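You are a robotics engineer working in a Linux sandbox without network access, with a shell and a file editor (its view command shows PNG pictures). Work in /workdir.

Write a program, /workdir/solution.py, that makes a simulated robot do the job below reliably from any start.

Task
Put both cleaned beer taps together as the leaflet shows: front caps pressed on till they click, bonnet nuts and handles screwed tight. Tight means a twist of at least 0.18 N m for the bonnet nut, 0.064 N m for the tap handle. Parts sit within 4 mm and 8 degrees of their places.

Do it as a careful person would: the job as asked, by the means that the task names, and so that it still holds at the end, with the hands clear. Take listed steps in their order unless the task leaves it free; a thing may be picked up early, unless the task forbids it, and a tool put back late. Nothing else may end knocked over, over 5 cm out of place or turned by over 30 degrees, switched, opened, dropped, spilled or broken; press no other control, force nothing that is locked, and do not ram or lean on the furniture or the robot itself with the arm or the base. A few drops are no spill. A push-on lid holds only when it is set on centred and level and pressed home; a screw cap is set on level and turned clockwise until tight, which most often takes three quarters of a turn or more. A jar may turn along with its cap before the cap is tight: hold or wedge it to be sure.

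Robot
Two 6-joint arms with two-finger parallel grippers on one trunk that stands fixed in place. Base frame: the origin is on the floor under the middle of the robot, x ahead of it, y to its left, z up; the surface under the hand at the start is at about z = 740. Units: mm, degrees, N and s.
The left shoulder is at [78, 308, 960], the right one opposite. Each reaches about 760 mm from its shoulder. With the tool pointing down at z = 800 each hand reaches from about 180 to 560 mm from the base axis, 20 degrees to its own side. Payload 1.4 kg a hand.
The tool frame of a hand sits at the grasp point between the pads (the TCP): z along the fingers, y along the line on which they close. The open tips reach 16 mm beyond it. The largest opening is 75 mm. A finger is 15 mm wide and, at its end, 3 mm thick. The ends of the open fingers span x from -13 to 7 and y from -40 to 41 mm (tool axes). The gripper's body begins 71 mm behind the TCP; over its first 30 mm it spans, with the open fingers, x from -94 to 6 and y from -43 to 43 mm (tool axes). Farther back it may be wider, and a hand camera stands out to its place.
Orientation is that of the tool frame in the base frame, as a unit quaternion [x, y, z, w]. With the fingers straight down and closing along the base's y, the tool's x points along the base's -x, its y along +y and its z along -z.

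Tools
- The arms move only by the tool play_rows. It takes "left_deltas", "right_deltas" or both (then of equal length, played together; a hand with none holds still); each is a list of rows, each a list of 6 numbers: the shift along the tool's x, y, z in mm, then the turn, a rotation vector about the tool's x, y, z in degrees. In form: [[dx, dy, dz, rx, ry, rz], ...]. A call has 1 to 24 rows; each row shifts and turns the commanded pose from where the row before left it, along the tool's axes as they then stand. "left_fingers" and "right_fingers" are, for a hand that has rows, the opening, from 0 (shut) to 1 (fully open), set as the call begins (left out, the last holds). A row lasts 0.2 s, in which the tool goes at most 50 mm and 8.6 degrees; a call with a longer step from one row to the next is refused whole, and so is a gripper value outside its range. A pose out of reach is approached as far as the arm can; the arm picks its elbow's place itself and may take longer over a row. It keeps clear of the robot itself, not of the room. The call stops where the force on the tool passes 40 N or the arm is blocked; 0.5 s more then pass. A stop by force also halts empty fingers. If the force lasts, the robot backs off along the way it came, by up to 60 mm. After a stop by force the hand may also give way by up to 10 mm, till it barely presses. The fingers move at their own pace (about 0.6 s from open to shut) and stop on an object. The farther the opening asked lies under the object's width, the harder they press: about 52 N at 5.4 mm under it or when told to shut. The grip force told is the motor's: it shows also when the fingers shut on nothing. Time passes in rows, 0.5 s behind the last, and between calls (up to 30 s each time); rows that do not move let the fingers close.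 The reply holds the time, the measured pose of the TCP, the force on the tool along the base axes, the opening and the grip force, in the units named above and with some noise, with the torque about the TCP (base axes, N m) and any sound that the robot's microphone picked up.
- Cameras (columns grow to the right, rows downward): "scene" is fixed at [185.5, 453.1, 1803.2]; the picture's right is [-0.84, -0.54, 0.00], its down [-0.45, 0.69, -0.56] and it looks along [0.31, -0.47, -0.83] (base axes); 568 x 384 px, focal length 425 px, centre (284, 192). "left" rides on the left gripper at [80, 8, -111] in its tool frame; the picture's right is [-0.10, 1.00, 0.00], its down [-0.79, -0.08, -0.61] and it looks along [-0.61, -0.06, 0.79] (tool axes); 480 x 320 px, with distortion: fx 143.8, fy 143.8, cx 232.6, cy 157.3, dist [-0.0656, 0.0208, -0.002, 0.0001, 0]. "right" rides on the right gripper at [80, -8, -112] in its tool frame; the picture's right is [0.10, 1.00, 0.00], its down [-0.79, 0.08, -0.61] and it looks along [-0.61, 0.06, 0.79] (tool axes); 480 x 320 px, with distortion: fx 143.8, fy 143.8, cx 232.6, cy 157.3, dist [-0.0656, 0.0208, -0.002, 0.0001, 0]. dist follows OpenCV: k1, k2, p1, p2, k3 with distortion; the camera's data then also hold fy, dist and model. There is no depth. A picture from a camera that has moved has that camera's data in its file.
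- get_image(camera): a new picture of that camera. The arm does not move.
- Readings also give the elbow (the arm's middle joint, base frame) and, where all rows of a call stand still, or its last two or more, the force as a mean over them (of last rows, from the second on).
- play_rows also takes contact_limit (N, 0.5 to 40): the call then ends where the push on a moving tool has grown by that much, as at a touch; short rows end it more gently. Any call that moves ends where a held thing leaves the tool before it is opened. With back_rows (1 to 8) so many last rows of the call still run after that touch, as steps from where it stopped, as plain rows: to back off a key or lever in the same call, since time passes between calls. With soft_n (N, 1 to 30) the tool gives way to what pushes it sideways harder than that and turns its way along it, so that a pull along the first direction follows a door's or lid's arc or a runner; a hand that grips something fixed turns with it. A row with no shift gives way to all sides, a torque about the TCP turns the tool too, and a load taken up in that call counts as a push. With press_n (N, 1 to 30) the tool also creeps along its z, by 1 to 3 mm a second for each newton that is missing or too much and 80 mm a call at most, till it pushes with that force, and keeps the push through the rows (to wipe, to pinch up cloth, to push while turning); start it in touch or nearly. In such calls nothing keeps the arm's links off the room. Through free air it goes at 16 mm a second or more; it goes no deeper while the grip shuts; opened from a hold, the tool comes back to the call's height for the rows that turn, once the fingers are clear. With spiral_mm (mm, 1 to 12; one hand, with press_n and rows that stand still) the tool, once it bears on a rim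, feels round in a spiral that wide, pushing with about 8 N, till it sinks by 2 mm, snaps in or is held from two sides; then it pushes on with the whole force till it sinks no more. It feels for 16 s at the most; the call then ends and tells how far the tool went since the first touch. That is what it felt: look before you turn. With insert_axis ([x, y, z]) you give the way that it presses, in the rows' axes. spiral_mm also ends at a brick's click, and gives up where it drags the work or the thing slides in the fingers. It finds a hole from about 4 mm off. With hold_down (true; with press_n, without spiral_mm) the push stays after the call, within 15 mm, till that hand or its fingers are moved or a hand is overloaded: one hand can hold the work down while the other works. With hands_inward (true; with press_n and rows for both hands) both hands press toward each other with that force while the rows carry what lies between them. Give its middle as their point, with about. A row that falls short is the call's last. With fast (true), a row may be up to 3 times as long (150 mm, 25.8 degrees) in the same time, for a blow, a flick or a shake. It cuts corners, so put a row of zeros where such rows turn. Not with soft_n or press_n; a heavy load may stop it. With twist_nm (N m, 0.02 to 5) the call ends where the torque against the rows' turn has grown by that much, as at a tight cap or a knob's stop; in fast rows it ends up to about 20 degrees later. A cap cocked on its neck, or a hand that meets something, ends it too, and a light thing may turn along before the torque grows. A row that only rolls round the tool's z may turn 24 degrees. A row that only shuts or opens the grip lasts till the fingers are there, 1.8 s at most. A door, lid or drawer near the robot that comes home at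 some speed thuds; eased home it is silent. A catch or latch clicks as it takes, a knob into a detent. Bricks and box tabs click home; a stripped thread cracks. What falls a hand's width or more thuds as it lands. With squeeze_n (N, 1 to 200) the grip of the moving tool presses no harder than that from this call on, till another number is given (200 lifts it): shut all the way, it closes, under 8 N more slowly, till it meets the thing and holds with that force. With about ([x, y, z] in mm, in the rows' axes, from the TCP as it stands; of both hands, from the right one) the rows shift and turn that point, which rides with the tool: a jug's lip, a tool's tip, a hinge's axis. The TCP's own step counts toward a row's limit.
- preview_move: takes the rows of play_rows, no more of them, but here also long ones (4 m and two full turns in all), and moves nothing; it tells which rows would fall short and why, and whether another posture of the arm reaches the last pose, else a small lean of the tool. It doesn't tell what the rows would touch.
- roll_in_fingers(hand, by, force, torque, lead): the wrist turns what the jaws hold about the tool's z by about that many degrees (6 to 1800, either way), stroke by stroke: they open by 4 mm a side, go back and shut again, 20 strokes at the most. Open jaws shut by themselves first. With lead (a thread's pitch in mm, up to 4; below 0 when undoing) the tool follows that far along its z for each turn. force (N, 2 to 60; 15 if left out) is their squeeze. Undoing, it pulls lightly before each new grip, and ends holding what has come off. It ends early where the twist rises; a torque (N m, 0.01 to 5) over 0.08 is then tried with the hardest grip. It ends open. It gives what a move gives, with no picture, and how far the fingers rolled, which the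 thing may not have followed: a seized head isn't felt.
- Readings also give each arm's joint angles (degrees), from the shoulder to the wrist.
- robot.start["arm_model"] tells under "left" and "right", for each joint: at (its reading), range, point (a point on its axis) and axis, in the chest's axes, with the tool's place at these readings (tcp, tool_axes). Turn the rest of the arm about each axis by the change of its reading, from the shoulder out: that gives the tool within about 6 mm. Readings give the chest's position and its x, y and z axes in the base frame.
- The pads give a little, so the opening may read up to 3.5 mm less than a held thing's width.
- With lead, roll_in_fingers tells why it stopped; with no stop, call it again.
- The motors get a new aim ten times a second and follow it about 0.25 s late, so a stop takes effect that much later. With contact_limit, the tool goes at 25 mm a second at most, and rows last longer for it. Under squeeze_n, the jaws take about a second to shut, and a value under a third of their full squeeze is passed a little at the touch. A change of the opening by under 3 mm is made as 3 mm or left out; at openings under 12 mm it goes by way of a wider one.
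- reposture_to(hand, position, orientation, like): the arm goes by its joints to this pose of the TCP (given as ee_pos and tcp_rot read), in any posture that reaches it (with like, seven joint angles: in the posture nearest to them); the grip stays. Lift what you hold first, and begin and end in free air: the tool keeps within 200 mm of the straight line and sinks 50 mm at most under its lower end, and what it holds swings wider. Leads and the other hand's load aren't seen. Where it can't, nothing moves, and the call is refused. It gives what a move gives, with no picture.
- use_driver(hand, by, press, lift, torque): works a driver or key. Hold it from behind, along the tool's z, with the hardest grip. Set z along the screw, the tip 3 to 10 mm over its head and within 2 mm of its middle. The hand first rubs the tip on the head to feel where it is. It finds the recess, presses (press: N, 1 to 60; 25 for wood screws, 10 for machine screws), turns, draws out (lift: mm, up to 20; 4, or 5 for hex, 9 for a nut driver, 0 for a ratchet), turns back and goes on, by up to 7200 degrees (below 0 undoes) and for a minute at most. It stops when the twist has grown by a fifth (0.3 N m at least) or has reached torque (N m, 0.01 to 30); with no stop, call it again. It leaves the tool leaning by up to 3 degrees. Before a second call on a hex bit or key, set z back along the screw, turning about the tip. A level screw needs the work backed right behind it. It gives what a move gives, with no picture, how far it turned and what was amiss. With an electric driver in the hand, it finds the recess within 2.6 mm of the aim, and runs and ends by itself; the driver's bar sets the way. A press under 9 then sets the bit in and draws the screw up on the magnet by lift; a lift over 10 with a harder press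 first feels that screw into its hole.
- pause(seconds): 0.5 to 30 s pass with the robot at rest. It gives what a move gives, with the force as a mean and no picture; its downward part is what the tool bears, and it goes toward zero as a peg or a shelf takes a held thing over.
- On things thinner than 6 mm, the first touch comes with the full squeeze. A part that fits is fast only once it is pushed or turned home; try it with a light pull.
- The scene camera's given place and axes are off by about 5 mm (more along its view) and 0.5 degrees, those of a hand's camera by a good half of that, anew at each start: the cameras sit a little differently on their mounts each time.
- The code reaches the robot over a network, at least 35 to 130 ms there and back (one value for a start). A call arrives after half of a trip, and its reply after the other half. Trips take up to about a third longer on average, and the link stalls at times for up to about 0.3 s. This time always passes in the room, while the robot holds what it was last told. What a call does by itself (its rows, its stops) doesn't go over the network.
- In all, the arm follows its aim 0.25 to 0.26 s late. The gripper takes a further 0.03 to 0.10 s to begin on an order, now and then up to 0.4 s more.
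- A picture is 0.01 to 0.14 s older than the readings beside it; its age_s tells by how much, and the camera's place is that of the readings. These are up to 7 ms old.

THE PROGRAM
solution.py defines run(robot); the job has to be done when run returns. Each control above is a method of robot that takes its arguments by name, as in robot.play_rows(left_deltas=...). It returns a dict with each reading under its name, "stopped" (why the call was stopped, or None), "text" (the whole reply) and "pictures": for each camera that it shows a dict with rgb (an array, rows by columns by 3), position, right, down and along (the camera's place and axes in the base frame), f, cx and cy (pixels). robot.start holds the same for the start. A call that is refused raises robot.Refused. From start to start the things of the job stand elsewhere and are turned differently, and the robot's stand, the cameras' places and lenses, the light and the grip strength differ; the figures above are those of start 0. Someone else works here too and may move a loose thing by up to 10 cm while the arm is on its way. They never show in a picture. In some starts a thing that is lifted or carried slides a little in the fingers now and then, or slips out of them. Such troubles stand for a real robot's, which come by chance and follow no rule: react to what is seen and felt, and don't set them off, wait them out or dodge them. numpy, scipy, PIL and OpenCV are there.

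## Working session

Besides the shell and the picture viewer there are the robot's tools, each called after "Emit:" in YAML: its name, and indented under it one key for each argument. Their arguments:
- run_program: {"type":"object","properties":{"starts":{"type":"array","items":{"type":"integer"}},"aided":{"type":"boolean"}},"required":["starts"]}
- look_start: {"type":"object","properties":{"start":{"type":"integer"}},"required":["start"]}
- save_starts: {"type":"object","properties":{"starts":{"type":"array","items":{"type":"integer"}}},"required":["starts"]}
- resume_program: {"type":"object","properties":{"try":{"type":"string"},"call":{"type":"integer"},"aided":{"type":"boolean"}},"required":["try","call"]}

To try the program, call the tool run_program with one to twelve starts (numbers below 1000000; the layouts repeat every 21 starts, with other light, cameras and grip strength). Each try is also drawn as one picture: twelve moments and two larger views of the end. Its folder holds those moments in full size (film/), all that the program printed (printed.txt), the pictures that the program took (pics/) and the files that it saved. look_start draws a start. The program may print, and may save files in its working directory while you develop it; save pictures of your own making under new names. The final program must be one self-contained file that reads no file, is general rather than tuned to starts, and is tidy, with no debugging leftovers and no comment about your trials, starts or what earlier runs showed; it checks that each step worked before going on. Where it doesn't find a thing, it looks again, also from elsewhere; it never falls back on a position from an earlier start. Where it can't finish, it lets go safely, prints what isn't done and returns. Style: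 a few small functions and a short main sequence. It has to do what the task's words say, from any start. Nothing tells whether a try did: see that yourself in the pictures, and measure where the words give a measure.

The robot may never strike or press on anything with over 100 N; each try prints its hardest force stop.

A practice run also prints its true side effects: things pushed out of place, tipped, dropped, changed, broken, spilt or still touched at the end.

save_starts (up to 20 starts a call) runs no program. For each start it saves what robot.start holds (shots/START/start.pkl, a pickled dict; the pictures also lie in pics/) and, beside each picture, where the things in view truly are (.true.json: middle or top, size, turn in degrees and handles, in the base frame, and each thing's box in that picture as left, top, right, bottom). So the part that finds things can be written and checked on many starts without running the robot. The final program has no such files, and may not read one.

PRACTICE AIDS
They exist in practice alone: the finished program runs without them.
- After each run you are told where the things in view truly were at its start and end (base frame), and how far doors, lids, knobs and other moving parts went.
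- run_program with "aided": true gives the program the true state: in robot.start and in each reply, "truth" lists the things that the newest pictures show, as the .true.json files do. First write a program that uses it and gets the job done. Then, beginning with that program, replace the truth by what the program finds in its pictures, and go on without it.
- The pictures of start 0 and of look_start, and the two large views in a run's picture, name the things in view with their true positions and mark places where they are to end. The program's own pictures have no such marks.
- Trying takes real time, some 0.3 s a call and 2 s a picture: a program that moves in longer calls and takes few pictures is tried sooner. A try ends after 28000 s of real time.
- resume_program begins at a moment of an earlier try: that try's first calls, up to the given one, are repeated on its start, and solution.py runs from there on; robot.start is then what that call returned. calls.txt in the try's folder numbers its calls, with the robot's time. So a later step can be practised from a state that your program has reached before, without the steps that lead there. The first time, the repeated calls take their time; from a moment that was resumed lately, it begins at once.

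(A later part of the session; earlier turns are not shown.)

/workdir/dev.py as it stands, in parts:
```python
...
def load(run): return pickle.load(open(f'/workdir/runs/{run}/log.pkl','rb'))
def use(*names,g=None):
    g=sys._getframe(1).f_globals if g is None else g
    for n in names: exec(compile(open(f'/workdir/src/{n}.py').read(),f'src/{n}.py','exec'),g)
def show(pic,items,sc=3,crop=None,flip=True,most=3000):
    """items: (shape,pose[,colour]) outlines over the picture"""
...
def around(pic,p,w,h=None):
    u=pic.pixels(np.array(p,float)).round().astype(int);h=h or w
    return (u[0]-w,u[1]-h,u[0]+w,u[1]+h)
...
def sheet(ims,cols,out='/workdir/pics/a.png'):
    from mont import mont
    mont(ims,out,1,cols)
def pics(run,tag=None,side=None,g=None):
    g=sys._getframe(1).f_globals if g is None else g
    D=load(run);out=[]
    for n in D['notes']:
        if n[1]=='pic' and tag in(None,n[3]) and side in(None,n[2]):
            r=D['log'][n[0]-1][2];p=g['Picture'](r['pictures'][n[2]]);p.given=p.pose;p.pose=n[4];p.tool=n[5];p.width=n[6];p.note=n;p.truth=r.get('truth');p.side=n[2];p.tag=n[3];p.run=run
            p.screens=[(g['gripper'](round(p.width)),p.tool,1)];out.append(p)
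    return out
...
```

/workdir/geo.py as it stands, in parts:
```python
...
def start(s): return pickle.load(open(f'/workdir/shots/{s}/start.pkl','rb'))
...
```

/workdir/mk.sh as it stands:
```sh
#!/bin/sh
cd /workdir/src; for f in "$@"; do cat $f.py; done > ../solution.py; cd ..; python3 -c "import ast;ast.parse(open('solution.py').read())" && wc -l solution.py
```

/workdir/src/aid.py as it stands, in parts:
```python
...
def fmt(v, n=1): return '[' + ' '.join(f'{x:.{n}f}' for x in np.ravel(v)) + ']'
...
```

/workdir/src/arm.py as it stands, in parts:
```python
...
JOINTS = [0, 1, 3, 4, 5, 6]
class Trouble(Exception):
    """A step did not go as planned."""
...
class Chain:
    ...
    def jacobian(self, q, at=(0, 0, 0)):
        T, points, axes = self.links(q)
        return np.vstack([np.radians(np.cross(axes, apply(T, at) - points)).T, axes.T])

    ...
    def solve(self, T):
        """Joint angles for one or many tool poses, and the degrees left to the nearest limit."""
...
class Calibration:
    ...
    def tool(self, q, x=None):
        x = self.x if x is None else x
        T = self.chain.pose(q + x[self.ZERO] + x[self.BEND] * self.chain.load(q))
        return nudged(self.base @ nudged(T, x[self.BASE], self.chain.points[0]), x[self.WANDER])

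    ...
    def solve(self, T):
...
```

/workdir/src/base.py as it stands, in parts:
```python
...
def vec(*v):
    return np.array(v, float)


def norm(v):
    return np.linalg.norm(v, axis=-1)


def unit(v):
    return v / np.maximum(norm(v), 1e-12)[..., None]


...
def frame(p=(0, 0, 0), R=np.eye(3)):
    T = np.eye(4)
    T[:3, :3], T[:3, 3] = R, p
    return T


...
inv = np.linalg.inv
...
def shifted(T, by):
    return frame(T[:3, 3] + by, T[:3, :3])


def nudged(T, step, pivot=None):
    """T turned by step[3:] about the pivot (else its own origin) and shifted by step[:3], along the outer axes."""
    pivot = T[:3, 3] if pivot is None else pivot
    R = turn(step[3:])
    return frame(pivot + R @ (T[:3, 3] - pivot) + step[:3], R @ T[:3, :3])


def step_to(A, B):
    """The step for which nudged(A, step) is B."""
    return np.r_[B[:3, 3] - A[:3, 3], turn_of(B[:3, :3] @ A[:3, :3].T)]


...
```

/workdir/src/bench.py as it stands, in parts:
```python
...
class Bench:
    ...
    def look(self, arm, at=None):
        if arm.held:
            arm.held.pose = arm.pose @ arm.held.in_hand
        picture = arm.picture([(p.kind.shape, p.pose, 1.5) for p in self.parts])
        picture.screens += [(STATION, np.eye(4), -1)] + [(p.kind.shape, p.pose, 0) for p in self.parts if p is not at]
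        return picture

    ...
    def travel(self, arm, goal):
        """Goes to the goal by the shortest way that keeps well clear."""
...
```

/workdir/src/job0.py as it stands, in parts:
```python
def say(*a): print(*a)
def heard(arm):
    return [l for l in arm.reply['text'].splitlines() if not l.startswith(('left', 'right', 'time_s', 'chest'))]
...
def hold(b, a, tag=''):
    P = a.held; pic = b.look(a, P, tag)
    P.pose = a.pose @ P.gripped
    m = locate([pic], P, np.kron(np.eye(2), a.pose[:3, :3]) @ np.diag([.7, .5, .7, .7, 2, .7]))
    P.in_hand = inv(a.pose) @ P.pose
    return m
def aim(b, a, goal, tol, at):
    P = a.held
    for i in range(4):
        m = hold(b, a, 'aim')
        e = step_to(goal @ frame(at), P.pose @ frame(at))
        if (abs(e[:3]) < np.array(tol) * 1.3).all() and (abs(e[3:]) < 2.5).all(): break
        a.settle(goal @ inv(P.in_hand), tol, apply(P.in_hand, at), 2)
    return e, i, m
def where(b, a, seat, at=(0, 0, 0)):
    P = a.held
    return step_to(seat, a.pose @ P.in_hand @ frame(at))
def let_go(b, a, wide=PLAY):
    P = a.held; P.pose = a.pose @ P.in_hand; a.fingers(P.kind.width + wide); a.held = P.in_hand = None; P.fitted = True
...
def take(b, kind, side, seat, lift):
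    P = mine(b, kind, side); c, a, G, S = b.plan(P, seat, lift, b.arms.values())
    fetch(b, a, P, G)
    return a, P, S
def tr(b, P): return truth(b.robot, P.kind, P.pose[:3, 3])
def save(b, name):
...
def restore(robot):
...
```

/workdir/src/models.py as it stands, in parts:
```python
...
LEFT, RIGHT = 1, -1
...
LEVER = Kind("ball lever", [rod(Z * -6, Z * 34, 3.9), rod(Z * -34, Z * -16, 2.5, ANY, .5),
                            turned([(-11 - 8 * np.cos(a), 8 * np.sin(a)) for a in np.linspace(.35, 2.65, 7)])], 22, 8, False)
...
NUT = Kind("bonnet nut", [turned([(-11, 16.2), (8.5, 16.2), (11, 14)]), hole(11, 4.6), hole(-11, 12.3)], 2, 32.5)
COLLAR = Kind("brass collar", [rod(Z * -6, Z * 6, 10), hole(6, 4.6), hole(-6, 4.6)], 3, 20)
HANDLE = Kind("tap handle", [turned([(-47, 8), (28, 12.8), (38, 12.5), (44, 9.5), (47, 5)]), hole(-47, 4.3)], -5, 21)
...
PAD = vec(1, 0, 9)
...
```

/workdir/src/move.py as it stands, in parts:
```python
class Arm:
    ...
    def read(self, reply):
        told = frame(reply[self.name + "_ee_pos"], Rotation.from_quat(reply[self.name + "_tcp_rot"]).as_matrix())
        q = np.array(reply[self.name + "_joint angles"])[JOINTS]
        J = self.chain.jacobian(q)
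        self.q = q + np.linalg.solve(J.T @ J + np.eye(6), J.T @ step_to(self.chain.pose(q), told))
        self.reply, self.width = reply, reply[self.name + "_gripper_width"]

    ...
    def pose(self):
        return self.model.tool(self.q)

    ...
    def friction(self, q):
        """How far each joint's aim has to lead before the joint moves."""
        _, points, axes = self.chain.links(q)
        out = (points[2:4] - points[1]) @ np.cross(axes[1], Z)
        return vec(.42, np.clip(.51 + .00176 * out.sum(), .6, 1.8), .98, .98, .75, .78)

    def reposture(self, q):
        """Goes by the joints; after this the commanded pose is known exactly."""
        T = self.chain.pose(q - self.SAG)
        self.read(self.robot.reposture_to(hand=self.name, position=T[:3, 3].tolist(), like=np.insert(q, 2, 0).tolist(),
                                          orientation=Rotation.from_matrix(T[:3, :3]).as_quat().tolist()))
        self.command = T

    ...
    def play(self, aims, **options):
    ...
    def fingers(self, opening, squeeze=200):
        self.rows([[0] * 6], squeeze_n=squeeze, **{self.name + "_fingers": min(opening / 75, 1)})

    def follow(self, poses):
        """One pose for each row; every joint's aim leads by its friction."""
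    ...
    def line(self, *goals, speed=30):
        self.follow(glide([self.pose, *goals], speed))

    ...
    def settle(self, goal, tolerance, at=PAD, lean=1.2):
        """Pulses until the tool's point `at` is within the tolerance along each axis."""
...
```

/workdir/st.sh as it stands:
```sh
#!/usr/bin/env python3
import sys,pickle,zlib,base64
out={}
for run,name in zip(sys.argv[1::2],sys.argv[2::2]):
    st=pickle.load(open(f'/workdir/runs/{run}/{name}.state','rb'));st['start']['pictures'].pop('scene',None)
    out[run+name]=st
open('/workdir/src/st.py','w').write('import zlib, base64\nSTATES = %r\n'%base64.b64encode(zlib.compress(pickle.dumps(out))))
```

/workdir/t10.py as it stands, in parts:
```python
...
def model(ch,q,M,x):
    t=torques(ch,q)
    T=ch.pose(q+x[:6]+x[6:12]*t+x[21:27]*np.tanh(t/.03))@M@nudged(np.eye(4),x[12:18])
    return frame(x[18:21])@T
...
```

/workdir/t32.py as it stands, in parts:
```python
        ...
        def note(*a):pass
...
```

View /workdir/pics/a.png

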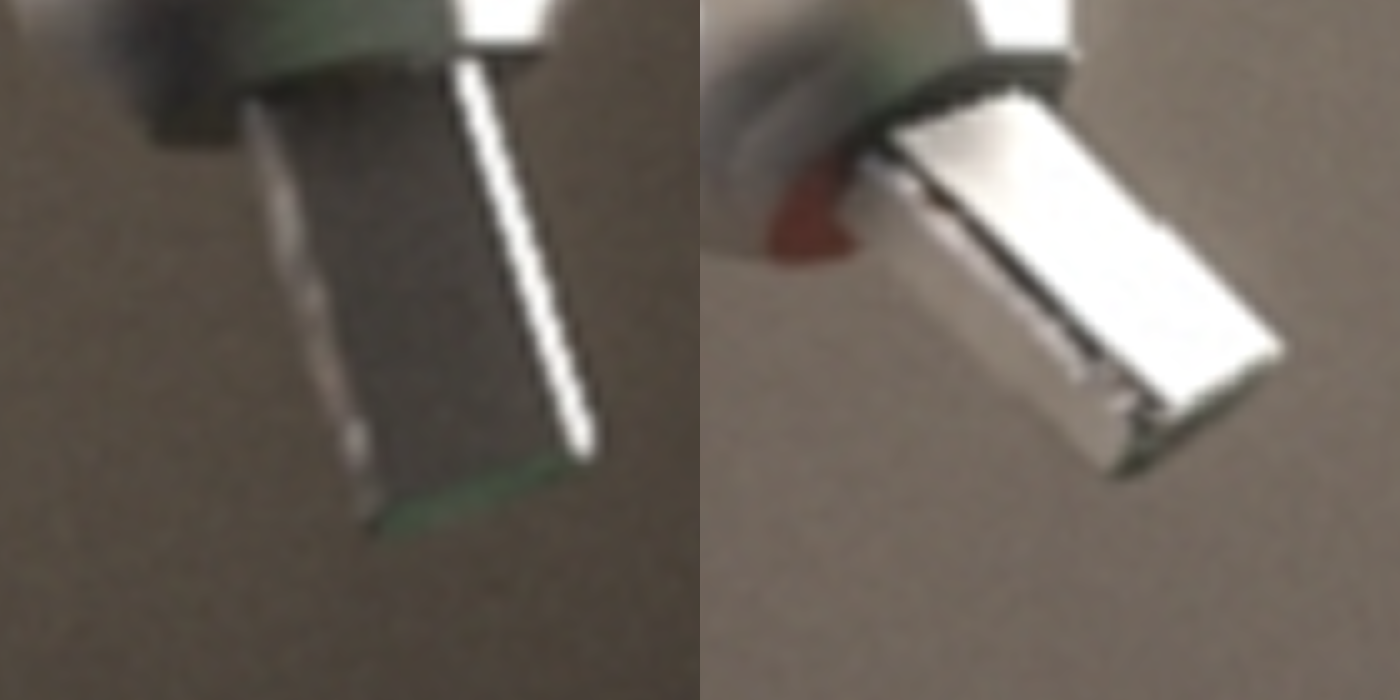

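```bash
cd /workdir; export OMP_NUM_THREADS=1 OPENBLAS_NUM_THREADS=1
cat > src/e8.py <<'E'
def around_axis(point, yaws, pitch):
    return np.array([tool(point, yaw, pitch) @ frame(-PAD) for yaw in yaws])
def twist(a):
    """torque about z from the joints' lag"""
    q = a.chain.solve(a.command)[0] + a.SAG
    tau = (q - a.q) * a.STIFFNESS
    J = a.chain.jacobian(a.q, PAD); J[:3] /= 1000; J[3:] = np.radians(J[3:])
    return np.linalg.solve(np.degrees(J.T), np.degrees(tau) * np.pi / 180 * 1), q - a.q
def stroke(b, a, P, point, yaws, pitch, squeeze):
    poses = around_axis(point, yaws, pitch)
    a.settle(poses[0], 1.2, lean=3)
    a.fingers(0, squeeze); w = a.width; f = a.reply[a.name + '_finger_force']
    path = [a.q] + [a.model.solve(T) for T in poses]
    lead, aims = np.zeros(6), []
    for p, q in zip(path, path[1:]):
        lead = np.clip(lead + (q - p) / .15, -1, 1); aims.append(q + lead * a.friction(q))
    a.play(aims + [aims[-1]] * 2); s = heard(a); tq = a.reply[a.name + '_wrist_torque']; ft = a.reply[a.name + '_ft_force']
    lag = path[-1] - a.q; e = step_to(poses[-1] @ frame(PAD), a.pose @ frame(PAD))
    a.play([a.q] * 2); a.fingers(P.kind.width + 10); b.look(a, P)
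    say('stroke', w, f, 'tq', tq, 'F', ft, 'lag', fmt(lag), fmt(e), s, tr(b, P))
    a.follow(poses[::-1]); b.look(a, P)
def main(robot):
    b = restore(robot); robot.calls0 = 253
    P = min([p for p in b.parts if p.kind is NUT], key=lambda p: norm(p.pose[:3, 3] - (0, 58, 133)))
    a = b.arms[LEFT]; point = vec(0, 58, 136); yaws = np.linspace(20, -70, 16)
    a.fingers(44)
    a.line(shifted(around_axis(point, yaws, 35)[0], vec(-20, -8, 25))); b.look(a, P)
    a.line(around_axis(point, yaws, 35)[0], speed=10); b.look(a, P); say(tr(b, P))
    for n in range(8):
        stroke(b, a, P, point, yaws, 35, 12)
    save(b, 'nutturned')
E
./st.sh 016_start1 nut; ./mk.sh base vision models arm move bench rec aid st job0 e8
```

```text
935 solution.py
```

Emit:
resume_program:
  try: "016_start1"
  call: 253
  aided: true

```text
start 1: the program ran to its end; ended at 478 s after 91 calls; force stops 0; side effects: none; picture: runs/017_start1/film.png
truly, at the start (base frame, mm): valve piston middle [375.0, 410.0, 767.0], turned -90.0 degrees; ball lever middle [445.0, 410.0, 788.0], turned -90.0 degrees; brass collar middle [416.0, 85.0, 746.0], turned 18.0 degrees; beer badge middle [517.0, 310.0, 787.0], turned -90.0 degrees; valve piston middle [375.0, -190.0, 767.0], turned -90.0 degrees; ball lever middle [445.0, -190.0, 788.0], turned -90.0 degrees; ball washer middle [382.0, -304.0, 756.0], turned 84.0 degrees; brass collar middle [488.0, -78.0, 749.0], turned -104.0 degrees; water badge middle [517.0, -290.0, 787.0], turned -90.0 degrees; front cap middle [379.0, 302.0, 763.0], turned -81.0 degrees; bonnet nut middle [471.0, 300.0, 761.0], turned -76.0 degrees; tap handle middle [506.0, 385.0, 761.0], turned -19.0 degrees; front cap middle [358.0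, -226.0, 763.0], turned -84.0 degrees; bonnet nut middle [446.0, -259.0, 761.0], turned -142.0 degrees; tap handle middle [517.0, -190.0, 797.0], turned -90.0 degrees
truly, at the end (base frame, mm): ball lever middle [506.0, 108.0, 870.0], turned -90.0 degrees; brass collar middle [416.0, 85.0, 746.0], turned 18.0 degrees; beer badge middle [517.0, 310.0, 787.0], turned -90.0 degrees; valve piston middle [375.0, -190.0, 767.0], turned -90.0 degrees; ball lever middle [445.0, -190.0, 788.0], turned -90.0 degrees; ball washer middle [382.0, -304.0, 756.0], turned 84.0 degrees; brass collar middle [488.0, -78.0, 749.0], turned -104.0 degrees; water badge middle [517.0, -290.0, 787.0], turned -90.0 degrees; front cap middle [473.0, 108.0, 840.0], turned -90.0 degrees; bonnet nut middle [505.0, 108.0, 870.0], turned -96.0 degrees; tap handle middle [506.0, 385.0, 761.0], turned -19.0 degrees; front cap middle [358.0, -226.0, 763.0], turned -84.0 degrees; bonnet nut middle [446.0, -259.0, 761.0], turned -142.0 degrees; tap handle middle [517.0, -190.0, 797.0], turned -90.0 degrees
from 016_start1nut
[0 58 133] y-102 t0
stroke 32.3 13.8 tq [0.08, 0.05, 0.09] F [-5.4, 0.2, -0.4] lag [0.1 -0.5 0.6 -0.8 -0.2 0.0] [0.1 1.2 -1.4 0.4 0.5 0.1] [] [0 58 133] y168 t0
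stroke 32.3 10.1 tq [0.0, 0.08, 0.08] F [-5.1, 0.8, 0.4] lag [0.1 -0.5 1.2 -1.2 0.0 -0.0] [0.7 0.7 1.1 0.1 0.6 0.2] [] [0 58 133] y79 t0
stroke 32.3 13.6 tq [0.0, 0.16, 0.1] F [-5.3, 1.3, -0.6] lag [0.1 -0.3 0.5 -0.8 -0.5 -0.4] [-0.3 2.3 -1.0 0.5 0.7 0.6] [] [0 58 132] y-10 t0
stroke 32.7 9.6 tq [0.04, 0.06, 0.06] F [-5.0, 1.4, 0.0] lag [0.3 -0.3 0.5 -0.8 -0.1 0.1] [0.1 2.4 -0.3 0.3 0.5 0.2] [] [0 58 132] y-100 t0
stroke 32.7 10.1 tq [0.04, 0.01, 0.09] F [-4.4, -0.4, 0.1] lag [0.1 -0.6 1.0 -1.1 0.0 0.2] [0.4 0.9 -0.9 0.3 0.6 -0.0] [] [0 58 131] y170 t0
stroke 32.7 9.9 tq [0.04, 0.04, 0.08] F [-5.1, 1.1, 0.1] lag [0.3 -0.7 1.1 -1.4 0.1 0.2] [0.6 2.2 -0.6 0.2 0.8 0.1] [] [0 58 131] y81 t0
stroke 32.7 10.7 tq [0.0, 0.03, 0.07] F [-4.7, 1.0, -0.4] lag [0.2 -0.6 0.8 -1.1 -0.3 0.0] [0.2 2.2 -1.7 0.6 0.7 0.3] [] [0 58 131] y-8 t0
stroke 32.7 10.1 tq [0.06, 0.01, 0.07] F [-5.6, -0.3, 0.6] lag [0.1 -0.8 1.4 -1.6 -0.1 0.4] [0.4 1.5 -0.6 0.5 0.8 -0.1] [] [0 58 130] y-96 t0
SAVED nutturned call 344 t None
real 166 cpu 4
```

```bash
cd /workdir; export OMP_NUM_THREADS=1 OPENBLAS_NUM_THREADS=1
python3 - <<'E'
s=open('src/e8.py').read()
s=s[:s.index('def main')]+'''def main(robot):
    b = restore(robot)
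    P = min([p for p in b.parts if p.kind is NUT], key=lambda p: norm(p.pose[:3, 3] - (0, 58, 133)))
    a = b.arms[LEFT]; point = vec(0, 58, 134); yaws = np.linspace(20, -70, 16)
    for n, sq in enumerate((12, 12, 12, 12, 12, 20, 30)):
        stroke(b, a, P, point, yaws, 35, sq)
        save(b, f'n{n}')
'''
open('src/e8.py','w').write(s)
E
./st.sh 017_start1 nutturned; ./mk.sh base vision models arm move bench rec aid st job0 e8
```

```text
932 solution.py
```

Emit:
resume_program:
  try: "017_start1"
  call: 344
  aided: true

```text
start 1: the program ran to its end; ended at 564 s after 52 calls; force stops 0; side effects: tap lever0 is still touched; tap bonnet0 is still touched; picture: runs/018_start1/film.png
truly, at the start (base frame, mm): valve piston middle [375.0, 410.0, 767.0], turned -90.0 degrees; ball lever middle [445.0, 410.0, 788.0], turned -90.0 degrees; brass collar middle [416.0, 85.0, 746.0], turned 18.0 degrees; beer badge middle [517.0, 310.0, 787.0], turned -90.0 degrees; valve piston middle [375.0, -190.0, 767.0], turned -90.0 degrees; ball lever middle [445.0, -190.0, 788.0], turned -90.0 degrees; ball washer middle [382.0, -304.0, 756.0], turned 84.0 degrees; brass collar middle [488.0, -78.0, 749.0], turned -104.0 degrees; water badge middle [517.0, -290.0, 787.0], turned -90.0 degrees; front cap middle [379.0, 302.0, 763.0], turned -81.0 degrees; bonnet nut middle [471.0, 300.0, 761.0], turned -76.0 degrees; tap handle middle [506.0, 385.0, 761.0], turned -19.0 degrees; front cap middle [358.0, -226.0, 763.0], turned -84.0 degrees; bonnet nut middle [446.0, -259.0, 761.0], turned -142.0 degrees; tap handle middle [517.0, -190.0, 797.0], turned -90.0 degrees
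truly, at the end (base frame, mm): ball lever middle [505.0, 108.0, 870.0], turned -90.0 degrees; brass collar middle [416.0, 85.0, 746.0], turned 18.0 degrees; beer badge middle [517.0, 310.0, 787.0], turned -90.0 degrees; valve piston middle [375.0, -190.0, 767.0], turned -90.0 degrees; ball lever middle [445.0, -190.0, 788.0], turned -90.0 degrees; ball washer middle [382.0, -304.0, 756.0], turned 84.0 degrees; brass collar middle [488.0, -78.0, 749.0], turned -104.0 degrees; water badge middle [517.0, -290.0, 787.0], turned -90.0 degrees; front cap middle [473.0, 108.0, 840.0], turned -90.0 degrees; bonnet nut middle [505.0, 108.0, 869.0], turned -112.0 degrees; tap handle middle [506.0, 385.0, 761.0], turned -19.0 degrees; front cap middle [358.0, -226.0, 763.0], turned -84.0 degrees; bonnet nut middle [446.0, -259.0, 761.0], turned -142.0 degrees; tap handle middle [517.0, -190.0, 797.0], turned -90.0 degrees
from 017_start1nutturned
stroke 32.3 9.8 tq [0.01, -0.2, 0.04] F [-7.0, 0.8, -0.1] lag [0.1 -0.5 0.9 -1.0 0.1 0.2] [0.6 0.5 -0.2 0.1 0.5 -0.1] [] [0 58 130] y175 t0
SAVED n0 call 352 t None
stroke 32.3 9.8 tq [0.0, 0.0, 0.09] F [-6.2, 0.8, -0.4] lag [0.2 -0.6 1.3 -1.6 -0.0 0.5] [0.4 1.8 0.4 0.4 0.6 -0.2] [] [0 58 130] y87 t0
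SAVED n1 call 362 t None
stroke 32.3 9.7 tq [-0.01, 0.01, 0.07] F [-5.1, 0.7, 0.0] lag [0.1 -0.6 0.9 -1.1 -0.1 0.3] [0.4 1.5 -1.1 0.4 0.5 -0.1] [] [0 58 129] y-2 t0
SAVED n2 call 371 t None
stroke 31.9 10.1 tq [-0.02, -0.03, 0.08] F [-6.3, 0.4, 0.0] lag [0.0 -0.7 1.3 -1.5 -0.3 -0.1] [0.5 0.9 -0.5 0.5 0.8 0.2] [] [0 58 129] y-90 t0
SAVED n3 call 381 t None
stroke 31.9 13.1 tq [0.04, -0.01, 0.18] F [-5.2, -0.8, -0.1] lag [-0.0 -0.5 0.9 -0.6 0.1 -0.2] [1.3 -0.9 -0.1 -0.1 0.4 0.1] [] [0 58 129] y-112 t0
SAVED n4 call 390 t None
Traceback (most recent call last):
  File "solution.py", line 762, in run
    try: main(R)
         ~~~~^^^
  File "solution.py", line 931, in main
    stroke(b, a, P, point, yaws, 35, sq)
    ~~~~~~^^^^^^^^^^^^^^^^^^^^^^^^^^^^^^
  File "solution.py", line 921, in stroke
    a.play(aims + [aims[-1]] * 2); s = heard(a); tq = a.reply[a.name + '_wrist_torque']; ft = a.reply[a.name + '_ft_force']
    ~~~~~~^^^^^^^^^^^^^^^^^^^^^^^
  File "solution.py", line 601, in play
    self.rows(rows[i:i + 24], **options)
    ~~~~~~~~~^^^^^^^^^^^^^^^^^^^^^^^^^^^
  File "solution.py", line 590, in rows
    raise Trouble(self.reply["stopped"])
<run_path>.Trouble: stopped in row 17 (left hand): the held thing left the tool; the commanded pose is now the measured one
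real 132 cpu 3
```

```bash
cd /workdir; export OMP_NUM_THREADS=1 OPENBLAS_NUM_THREADS=1
python3 - <<'E'
from dev import *
D=load('018_start1')
for n,kw,r in D['log'][-14:]:
    if n!='get_image': print(n,len(kw.get('left_deltas',[])),{k:v for k,v in kw.items() if 'deltas' not in k},[r[k] for k in('time_s','left_gripper_width','left_finger_force','left_wrist_torque','left_ft_force','left_joint angles')],r['stopped'])
print(D['log'][-1][2]['text'])
E
tail -5 runs/018_start1/calls.txt | cut -c1-300; ls runs/018_start1 runs/018_start1/film
```

```text
play_rows 3 {} [540.2, 42.9, 0.0, [-0.04, -0.06, 0.07], [-2.5, 1.9, -1.9], [30.3, 31.4, 0.0, 88.2, 32.8, 116.3, 46.7]] None
play_rows 1 {'squeeze_n': 12, 'left_fingers': 0.0} [541.8, 31.9, 13.1, [-0.07, -0.15, -0.02], [-2.5, 0.7, -0.5], [30.3, 31.4, 0.0, 88.2, 32.8, 116.3, 46.7]] None
play_rows 18 {} [546.1, 31.9, 9.9, [0.04, -0.01, 0.18], [-5.2, -0.8, -0.1], [18.7, 31.1, 0.0, 89.0, 31.3, 64.3, -44.0]] None
play_rows 2 {} [547.0, 31.5, 9.3, [-0.03, -0.12, 0.08], [-4.5, 0.4, 0.9], [18.7, 31.1, 0.0, 88.9, 31.4, 64.3, -44.0]] None
play_rows 1 {'squeeze_n': 200, 'left_fingers': 0.5666666666666667} [548.0, 42.6, 0.0, [0.01, -0.04, -0.02], [-3.9, 0.0, -1.3], [18.7, 31.1, 0.0, 88.8, 31.4, 64.3, -44.1]] None
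play_rows 18 {} [552.4, 42.6, 0.1, [0.01, 0.02, -0.06], [-2.5, 1.6, -0.1], [30.6, 30.8, 0.0, 88.7, 31.2, 117.1, 45.7]] None
play_rows 3 {} [553.7, 42.6, 0.1, [-0.03, 0.04, -0.01], [-1.2, 1.2, -1.3], [30.6, 31.5, 0.0, 88.2, 32.9, 116.5, 46.1]] None
play_rows 3 {} [554.9, 42.6, 0.0, [-0.03, -0.01, -0.02], [-2.0, 2.2, 0.0], [30.5, 31.5, 0.0, 87.7, 32.9, 116.5, 46.7]] None
play_rows 3 {} [556.1, 42.6, 0.1, [0.01, 0.05, 0.0], [-0.7, 1.0, -0.9], [30.5, 31.5, 0.0, 87.2, 33.3, 116.5, 45.5]] None
play_rows 3 {} [557.3, 42.6, 0.0, [-0.02, -0.03, 0.01], [-2.1, 1.6, -0.7], [30.5, 32.1, 0.0, 86.7, 34.4, 116.5, 46.4]] None
play_rows 1 {'squeeze_n': 20, 'left_fingers': 0.0} [558.6, 31.5, 18.5, [-0.15, -0.06, 0.03], [-2.2, 1.6, 0.4], [30.4, 32.1, 0.0, 86.7, 34.2, 116.4, 46.2]] None
play_rows 18 {} [563.8, 4.6, 16.4, [-0.04, 0.12, -0.01], [1.4, -1.2, 0.0], [19.2, 30.8, 0.0, 87.7, 30.5, 61.7, -44.8]] stopped in row 17 (left hand): the held thing left the tool; the commanded pose is now the measured one
time_s: 563.8
left_ee_pos: [509.0, 88.9, 905.1]
left_tcp_rot: [0.551, 0.757, -0.172, 0.305]
left_ft_force: [1.4, -1.2, 0.0]
left_wrist_torque: [-0.04, 0.12, -0.01]
left_gripper_width: 4.6
left_finger_force: 16.4
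left_joint angles: [19.2, 30.8, 0.0, 87.7, 30.5, 61.7, -44.8]
left_elbow: [206.0, 249.0, 1186.9]
right_ee_pos: [276.4, -351.7, 965.0]
right_tcp_rot: [-0.016, 0.962, -0.006, 0.273]
right_ft_force: [0.4, -1.1, 0.9]
right_wrist_torque: [-0.03, 0.0, 0.02]
right_gripper_width: 74.9
right_finger_force: 0.1
right_joint angles: [-16.6, -31.1, 0.0, 133.3, 47.1, 81.6, -16.1]
right_elbow: [-51.9, -267.0, 1186.1]
left joints allow a turn about the tool's z of: [70.0, -170.0]
chest position: [-0.1, 0.1, 960.1]
chest axes: [[1.0, 0.0, 0.0], [0.0, 1.0, 0.0], [0.0, 0.0, 1.0]]
stopped in row 17 (left hand): the held thing left the tool; the commanded pose is now the measured one
392 554.9 s play_rows
393 556.1 s play_rows
394 557.3 s play_rows
395 558.6 s play_rows
396 563.8 s play_rows
runs/018_start1:
calls.txt
film
film.png
log.pkl
n0.state
n1.state
n2.state
n3.state
n4.state
pics
printed.txt
solution.py

runs/018_start1/film:
00_337s.png
01_355s.png
02_375s.png
03_395s.png
04_416s.png
05_438s.png
06_438s.png
07_462s.png
08_487s.png
09_515s.png
10_546s.png
11_564s.png
```

View /workdir/runs/018_start1/film.png

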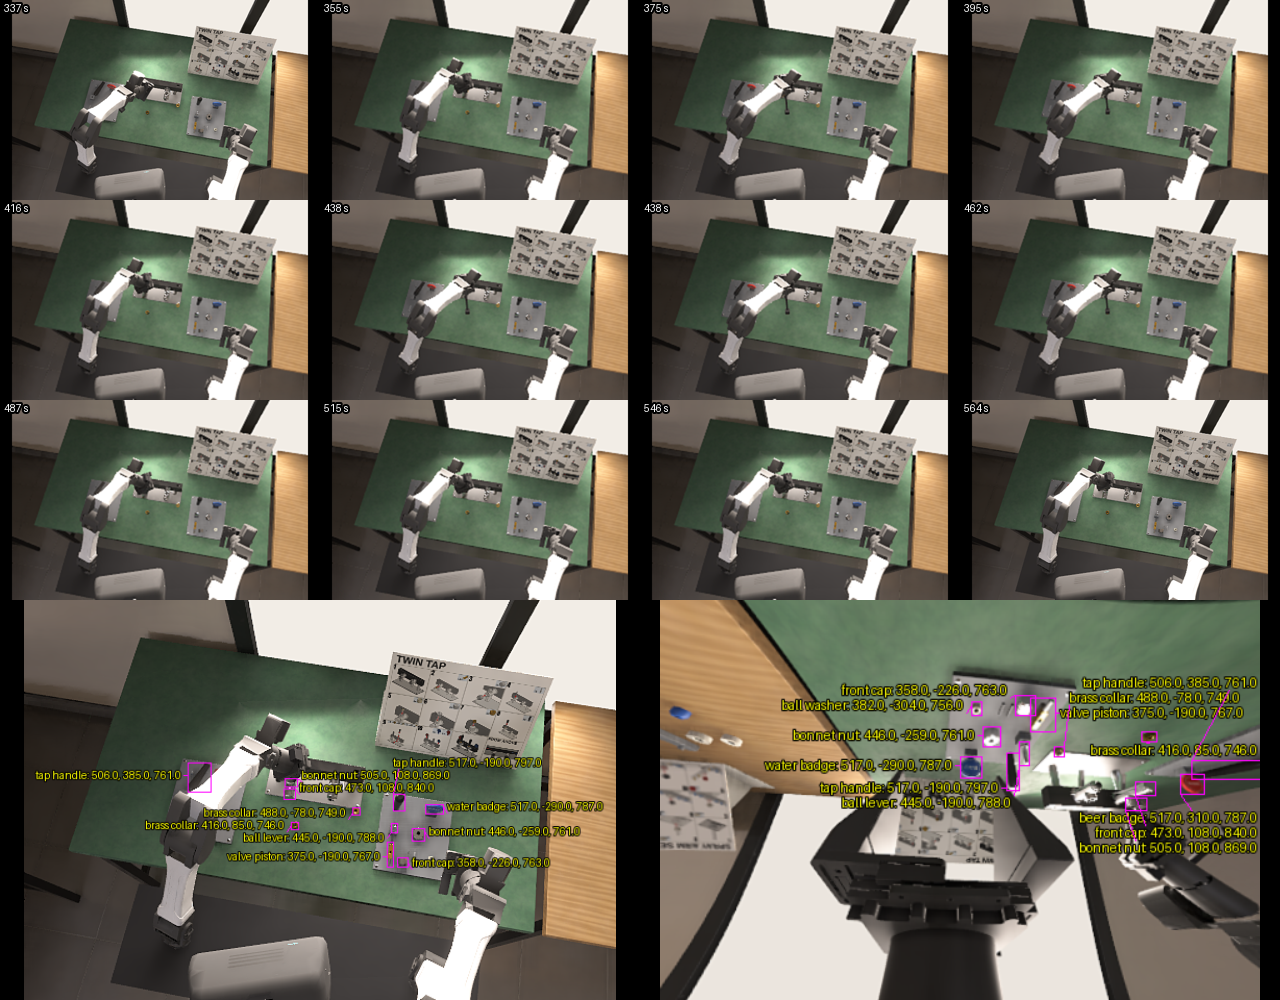

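```bash
cd /workdir; export OMP_NUM_THREADS=1 OPENBLAS_NUM_THREADS=1
cat > src/e8.py <<'E'
def around_axis(point, yaws, pitch):
    return np.array([tool(point, yaw, pitch) @ frame(-PAD) for yaw in yaws])
def stroke(b, a, P, point, yaws, pitch, squeeze, nm):
    poses = around_axis(point, yaws, pitch)
    a.settle(poses[0], 1.2, lean=3)
    a.fingers(0, squeeze); w = a.width; f = a.reply[a.name + '_finger_force']
    path = [a.q] + [a.model.solve(T) for T in poses]
    lead, aims = np.zeros(6), []
    for p, q in zip(path, path[1:]):
        lead = np.clip(lead + (q - p) / .15, -1, 1); aims.append(q + lead * a.friction(q))
    stop = None
    try: a.play(aims + [aims[-1]], twist_nm=nm)
    except Trouble as t: stop = t
    s = heard(a); tq = a.reply[a.name + '_wrist_torque']; ft = a.reply[a.name + '_ft_force']
    e = step_to(poses[0] @ frame(PAD), a.pose @ frame(PAD)); w2 = a.width
    a.fingers(P.kind.width + 10)
    if stop: a.reposture(a.q)
    b.look(a, P)
    say('stroke', nm, w, w2, f, 'tq', tq, 'F', ft, fmt(e), s, tr(b, P))
    a.follow(around_axis(point, np.linspace(yaws[0] + e[5], yaws[0], 3 + int(abs(e[5]) / 6)), pitch)); b.look(a, P)
    return stop
def main(robot):
    b = restore(robot)
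    P = min([p for p in b.parts if p.kind is NUT], key=lambda p: norm(p.pose[:3, 3] - (0, 58, 133)))
    a = b.arms[LEFT]; point = vec(0, 58, 131); yaws = np.linspace(20, -70, 16)
    stroke(b, a, P, point, yaws, 35, 200, .15)
    save(b, 'tight')
    for nm in (.25, .35, .5, .7, 1., 1.4):
        if not stroke(b, a, P, point, yaws[:9], 35, 200, nm): break
E
./st.sh 018_start1 n3; ./mk.sh base vision models arm move bench rec aid st job0 e8
```

```text
933 solution.py
```

Emit:
resume_program:
  try: "018_start1"
  call: 381
  aided: true

```text
start 1: the program ran to its end; ended at 566 s after 26 calls; force stops 0; side effects: none; picture: runs/019_start1/film.png
truly, at the start (base frame, mm): valve piston middle [375.0, 410.0, 767.0], turned -90.0 degrees; ball lever middle [445.0, 410.0, 788.0], turned -90.0 degrees; brass collar middle [416.0, 85.0, 746.0], turned 18.0 degrees; beer badge middle [517.0, 310.0, 787.0], turned -90.0 degrees; valve piston middle [375.0, -190.0, 767.0], turned -90.0 degrees; ball lever middle [445.0, -190.0, 788.0], turned -90.0 degrees; ball washer middle [382.0, -304.0, 756.0], turned 84.0 degrees; brass collar middle [488.0, -78.0, 749.0], turned -104.0 degrees; water badge middle [517.0, -290.0, 787.0], turned -90.0 degrees; front cap middle [379.0, 302.0, 763.0], turned -81.0 degrees; bonnet nut middle [471.0, 300.0, 761.0], turned -76.0 degrees; tap handle middle [506.0, 385.0, 761.0], turned -19.0 degrees; front cap middle [358.0, -226.0, 763.0], turned -84.0 degrees; bonnet nut middle [446.0, -259.0, 761.0], turned -142.0 degrees; tap handle middle [517.0, -190.0, 797.0], turned -90.0 degrees
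truly, at the end (base frame, mm): ball lever middle [506.0, 108.0, 870.0], turned -90.0 degrees; brass collar middle [416.0, 85.0, 746.0], turned 18.0 degrees; beer badge middle [517.0, 310.0, 787.0], turned -90.0 degrees; valve piston middle [375.0, -190.0, 767.0], turned -90.0 degrees; ball lever middle [445.0, -190.0, 788.0], turned -90.0 degrees; ball washer middle [382.0, -304.0, 756.0], turned 84.0 degrees; brass collar middle [488.0, -78.0, 749.0], turned -104.0 degrees; water badge middle [517.0, -290.0, 787.0], turned -90.0 degrees; front cap middle [473.0, 108.0, 840.0], turned -90.0 degrees; bonnet nut middle [505.0, 108.0, 869.0], turned -128.0 degrees; tap handle middle [506.0, 385.0, 761.0], turned -19.0 degrees; front cap middle [358.0, -226.0, 763.0], turned -84.0 degrees; bonnet nut middle [446.0, -259.0, 761.0], turned -142.0 degrees; tap handle middle [517.0, -190.0, 797.0], turned -90.0 degrees
from 018_start1n3
stroke 0.15 31.5 31.5 49.6 tq [0.25, -0.01, -0.13] F [-2.9, 2.3, 0.2] [-1.6 -0.3 0.4 0.1 0.9 -2.5] ['stopped in row 3 (left hand): the torque grew by the amount asked; the commanded pose is now the measured one'] [0 58 129] y-92 t0
SAVED tight call 391 t None
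stroke 0.25 31.5 31.5 50.0 tq [0.34, 0.15, -0.11] F [-2.0, 1.3, -0.1] [-0.2 0.2 -0.2 0.2 -0.3 -6.0] ['stopped in row 4 (left hand): the torque grew by the amount asked; the commanded pose is now the measured one'] [0 58 129] y-97 t0
stroke 0.35 31.9 31.2 50.1 tq [0.23, 0.0, 0.85] F [3.3, -4.5, -0.1] [3.4 -0.3 1.8 -0.8 -0.5 -44.2] [] [0 58 129] y-128 t0
real 45 cpu 2
```

```bash
cd /workdir; export OMP_NUM_THREADS=1 OPENBLAS_NUM_THREADS=1
cat > src/e8.py <<'E'
def around_axis(point, yaws, pitch):
    return np.array([tool(point, yaw, pitch) @ frame(-PAD) for yaw in yaws])
def sweep(a, poses):
    path = [a.q] + [a.model.solve(T) for T in poses]
    lead, aims = np.zeros(6), []
    for p, q in zip(path, path[1:]):
        lead = np.clip(lead + (q - p) / .15, -1, 1); aims.append(q + lead * a.friction(q))
    a.play(aims + [aims[-1]])
def stroke(b, a, P, point, yaws, pitch, squeeze, parts=1, also=None):
    poses = around_axis(point, yaws, pitch)
    a.settle(poses[0], 1.2, lean=3)
    a.fingers(0, squeeze); w = a.width; f = a.reply[a.name + '_finger_force']; out = ''
    for piece in np.array_split(poses[1:], parts):
        try: sweep(a, piece)
        except Trouble as t: out += 'STOP'; a.reposture(a.q); break
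        out += f" {a.reply[a.name + '_wrist_torque'][2]} w{a.width}{heard(a) or ''}"
    e = step_to(poses[-1] @ frame(PAD), a.pose @ frame(PAD))
    a.play([a.q] * 2); a.fingers(P.kind.width + 10); b.look(a, P)
    say('stroke', w, f, out, fmt(e[:3]), tr(b, P), tr(b, also) if also else '')
    a.follow(poses[::-1]); b.look(a, P)
def mate2(b, a, mouth, face, lean, off, depth, tries=4, repeat=1, watch=None):
    P = a.held; face = Z * face; out = mouth[:3, 2]
    z = (mouth @ inv(P.in_hand))[:3, 2]; slide = unit(z - out * (out @ z))
    at = lambda d, side=0, lean=0: nudged(mouth, np.r_[slide * side - out * d, np.cross(out, slide) * lean]) @ frame(-face)
    hand = lambda *k: at(*k) @ inv(P.in_hand)
    b.travel(a, hand(-22, -off, lean))
    for n in range(tries):
        hold(b, a, 'near'); a.line(hand(-5, -off, lean), speed=8)
        e, i, m = aim(b, a, at(-3, -off, lean), .6 + .6 * abs(out), face)
        t = tr(b, P); est = fmt(P.pose[:3, 3])
        a.line(hand(1, -off, lean), hand(6, 0, lean), hand(depth - 2, 0, lean / 2), hand(depth), speed=3); w2 = where(b, a, mouth, face); s = heard(a)
        hold(b, a, 'mated')
        say(' mate', fmt(e[:3]), i, f'{m.support:.2f}', est, t, '|', fmt(w2), s, fmt(P.pose[:3, 3]), tr(b, P), tr(b, watch) if watch else '')
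        if -w2[:3] @ out > depth - 3.5 and norm(w2[:3] - out * (w2[:3] @ out)) < 5:
            repeat -= 1
            if not repeat: return True
        a.line(shifted(a.pose, out * (8 - w2[:3] @ out)), hand(-10, -off, lean), speed=6)
    raise Trouble('not mated')
def near(b, kind, p): return min([q for q in b.parts if q.kind is kind], key=lambda q: norm(q.pose[:3, 3] - p))
def main(robot):
    b = restore(robot)
    N = near(b, NUT, (0, 58, 133)); L = near(b, LEVER, (0, 58, 133)); N.pose = frame((0, 58, 129))
    a = b.arms[LEFT]
    stroke(b, a, N, vec(0, 58, 131), np.linspace(20, -40, 13), 35, 25, 3)
    a.line(shifted(a.pose, vec(-30, 0, 30)))
    top = L.pose @ frame(Z * 34)
    a, P, S = take(b, COLLAR, LEFT, frame((0, 58, 146)), 34)
    mouth = frame((0.3, 58, 164), S[:3, :3])
    mate2(b, a, mouth, -6, -8, 2, 12, 6, 4, L)
    for d in (20, 28):
        a.line(mouth @ frame(Z * (6 - d)) @ inv(P.in_hand), speed=4); s = heard(a); hold(b, a, 'down'); say(d, fmt(P.pose[:3, 3]), tr(b, P), tr(b, L), s)
    a.play([a.q] * 2); let_go(b, a); a.line(shifted(a.pose, vec(-30, 0, 20)), speed=15); b.look(a, P, 'done'); say(tr(b, P), tr(b, L)); save(b, 'collar')
    HANDLE.grip = -20; HANDLE.width = 19.5
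    a, P, S = take(b, HANDLE, RIGHT, frame((0, 58, 205)), 20)
    mouth = frame((0.3, 58, 164), S[:3, :3])
    mate2(b, a, mouth, -47, -8, 2, 8, 5, 3, L)
    save(b, 'handleon')
    a.line(mouth @ frame(Z * (47 - 12)) @ inv(P.in_hand), speed=4); hold(b, a, 'down'); say(fmt(P.pose[:3, 3]), tr(b, P), tr(b, L))
    a.play([a.q] * 2); let_go(b, a); b.look(a, P, 'done'); say(tr(b, P), tr(b, L)); save(b, 'handle')
E
./st.sh 019_start1 tight; ./mk.sh base vision models arm move bench rec aid st job0 e8
```

```text
963 solution.py
```

Emit:
resume_program:
  try: "019_start1"
  call: 391
  aided: true

```text
start 1: the program ran to its end; ended at 703 s after 111 calls; force stops 0; side effects: tap collar0 is still touched; picture: runs/020_start1/film.png
truly, at the start (base frame, mm): valve piston middle [375.0, 410.0, 767.0], turned -90.0 degrees; ball lever middle [445.0, 410.0, 788.0], turned -90.0 degrees; brass collar middle [416.0, 85.0, 746.0], turned 18.0 degrees; beer badge middle [517.0, 310.0, 787.0], turned -90.0 degrees; valve piston middle [375.0, -190.0, 767.0], turned -90.0 degrees; ball lever middle [445.0, -190.0, 788.0], turned -90.0 degrees; ball washer middle [382.0, -304.0, 756.0], turned 84.0 degrees; brass collar middle [488.0, -78.0, 749.0], turned -104.0 degrees; water badge middle [517.0, -290.0, 787.0], turned -90.0 degrees; front cap middle [379.0, 302.0, 763.0], turned -81.0 degrees; bonnet nut middle [471.0, 300.0, 761.0], turned -76.0 degrees; tap handle middle [506.0, 385.0, 761.0], turned -19.0 degrees; front cap middle [358.0, -226.0, 763.0], turned -84.0 degrees; bonnet nut middle [446.0, -259.0, 761.0], turned -142.0 degrees; tap handle middle [517.0, -190.0, 797.0], turned -90.0 degrees
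truly, at the end (base frame, mm): ball lever middle [506.0, 108.0, 870.0], turned -90.0 degrees; brass collar middle [500.0, 108.0, 917.0], turned 11.0 degrees; beer badge middle [517.0, 310.0, 787.0], turned -90.0 degrees; valve piston middle [375.0, -190.0, 767.0], turned -90.0 degrees; ball lever middle [445.0, -190.0, 788.0], turned -90.0 degrees; ball washer middle [382.0, -304.0, 756.0], turned 84.0 degrees; brass collar middle [488.0, -78.0, 749.0], turned -104.0 degrees; water badge middle [517.0, -290.0, 787.0], turned -90.0 degrees; front cap middle [473.0, 108.0, 840.0], turned -90.0 degrees; bonnet nut middle [505.0, 108.0, 869.0], turned -121.0 degrees; tap handle middle [506.0, 385.0, 761.0], turned -19.0 degrees; front cap middle [358.0, -226.0, 763.0], turned -84.0 degrees; bonnet nut middle [446.0, -259.0, 761.0], turned -142.0 degrees; tap handle middle [517.0, -190.0, 797.0], turned -90.0 degrees
from 019_start1tight
stroke 31.5 24.4  0.24 w31.5 0.55 w31.5 0.27 w31.9 [-0.0 1.6 -1.6] [0 58 129] y-121 t0 
brass collar left loc [0.8 -0.2 0.2 -0.1 -0.0 0.0] 0.72 w 18.6 G err [-0.7 -0.0 1.1 0.0 -0.3 -0.2]
 mate [0.4 0.1 0.3] 2 0.56 [-1.6 59.5 173.2] [-3 60 173] y11 t7 | [1.4 0.9 -9.6 0.1 -0.5 -0.2] [] [1.3 58.5 161.1] [0 59 161] y10 t1 [1 58 130] y-90 t0
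 mate [-0.1 0.8 0.1] 3 0.58 [-2.2 60.2 173.1] [-4 60 173] y10 t8 | [1.4 0.7 -8.6 -0.0 -0.6 -0.2] [] [1.3 58.5 162.2] [0 59 162] y10 t1 [1 58 130] y-90 t0
 mate [0.0 -0.7 -0.5] 1 0.56 [-2.2 58.7 172.4] [-4 59 172] y11 t8 | [1.5 0.4 -8.4 -0.1 -0.6 -0.2] [] [1.3 58.5 162.4] [0 59 162] y10 t0 [1 58 130] y-90 t0
 mate [-0.4 0.1 0.1] 2 0.61 [-2.6 59.5 173.1] [-4 60 173] y11 t8 | [1.2 -0.3 -8.4 -0.1 -0.3 -0.2] [] [1.2 58.7 162.4] [0 59 162] y11 t0 [1 58 130] y-90 t0
 mate [0.0 0.1 0.5] 2 0.60 [-2.2 59.6 173.4] [-3 60 173] y10 t8 | [1.5 -0.2 -7.5 -0.5 -0.6 -0.1] [] [1.5 58.7 162.6] [0 59 163] y11 t0 [1 58 130] y-90 t0
 mate [-0.4 -0.7 0.6] 1 0.64 [-2.5 58.8 173.5] [-4 59 173] y11 t7 | [6.5 0.4 -0.7 -0.5 -1.5 -0.2] [] [6.9 59.6 170.2] [6 60 170] y11 t1 [1 58 130] y-90 t0
Traceback (most recent call last):
  File "solution.py", line 762, in run
    try: main(R)
         ~~~~^^^
  File "solution.py", line 953, in main
    mate2(b, a, mouth, -6, -8, 2, 12, 6, 4, L)
    ~~~~~^^^^^^^^^^^^^^^^^^^^^^^^^^^^^^^^^^^^^
  File "solution.py", line 942, in mate2
    raise Trouble('not mated')
<run_path>.Trouble: not mated
real 281 cpu 6
```

```bash
cd /workdir; export OMP_NUM_THREADS=1 OPENBLAS_NUM_THREADS=1
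cat > t34.py <<'E'
from dev import *
use('base','vision','models','arm','move','bench','aid')
D=load('020_start1')
P=pics('020_start1')
ims=[]
for p0,p in zip(P,P[1:]):
    if p.tag=='mated':
        qs=[]
        for x in (p0,p):
            i=x.note[0]-1
            while 'left_joint angles' not in D['log'][i][2]: i-=1
            qs.append(np.array(D['log'][i][2]['left_joint angles'])[JOINTS])
        print(qs[0],qs[1]-qs[0],np.degrees(np.arctan2(p.tool[1,2],p.tool[0,2])).round())
        for x in (p0,p): ims.append(show(x,[(LEVER.shape,frame((0,58,130)))],6,around(x,(0,58,162),24),most=60))
sheet(ims,4)
E
python3 t34.py
```

```text
[ 23.4  13.2 111.3   4.2  86.2  -2.9] [ 0.3  5.5 -7.9  9.   0.9 -1.1] -30.0
[ 23.3  12.5 112.8   2.5  86.   -3.5] [ 0.5  5.9 -9.1 10.5  1.1 -0.4] -30.0
[ 23.2  12.5 113.    2.1  85.6  -3.1] [ 0.5  6.1 -9.8 11.4  1.4 -0.8] -30.0
[ 23.   12.5 112.8   2.5  85.6  -3.6] [  0.5   6.3 -10.   11.4   1.2  -0.2] -30.0
[ 22.9  12.4 113.1   2.1  85.2  -3.9] [  0.6   6.4 -10.6  12.2   1.6   0.2] -30.0
[ 22.7  13.  111.7   3.8  84.5  -3.3] [  0.6   5.7 -10.1  10.7   2.3  -0.9] -30.0
```

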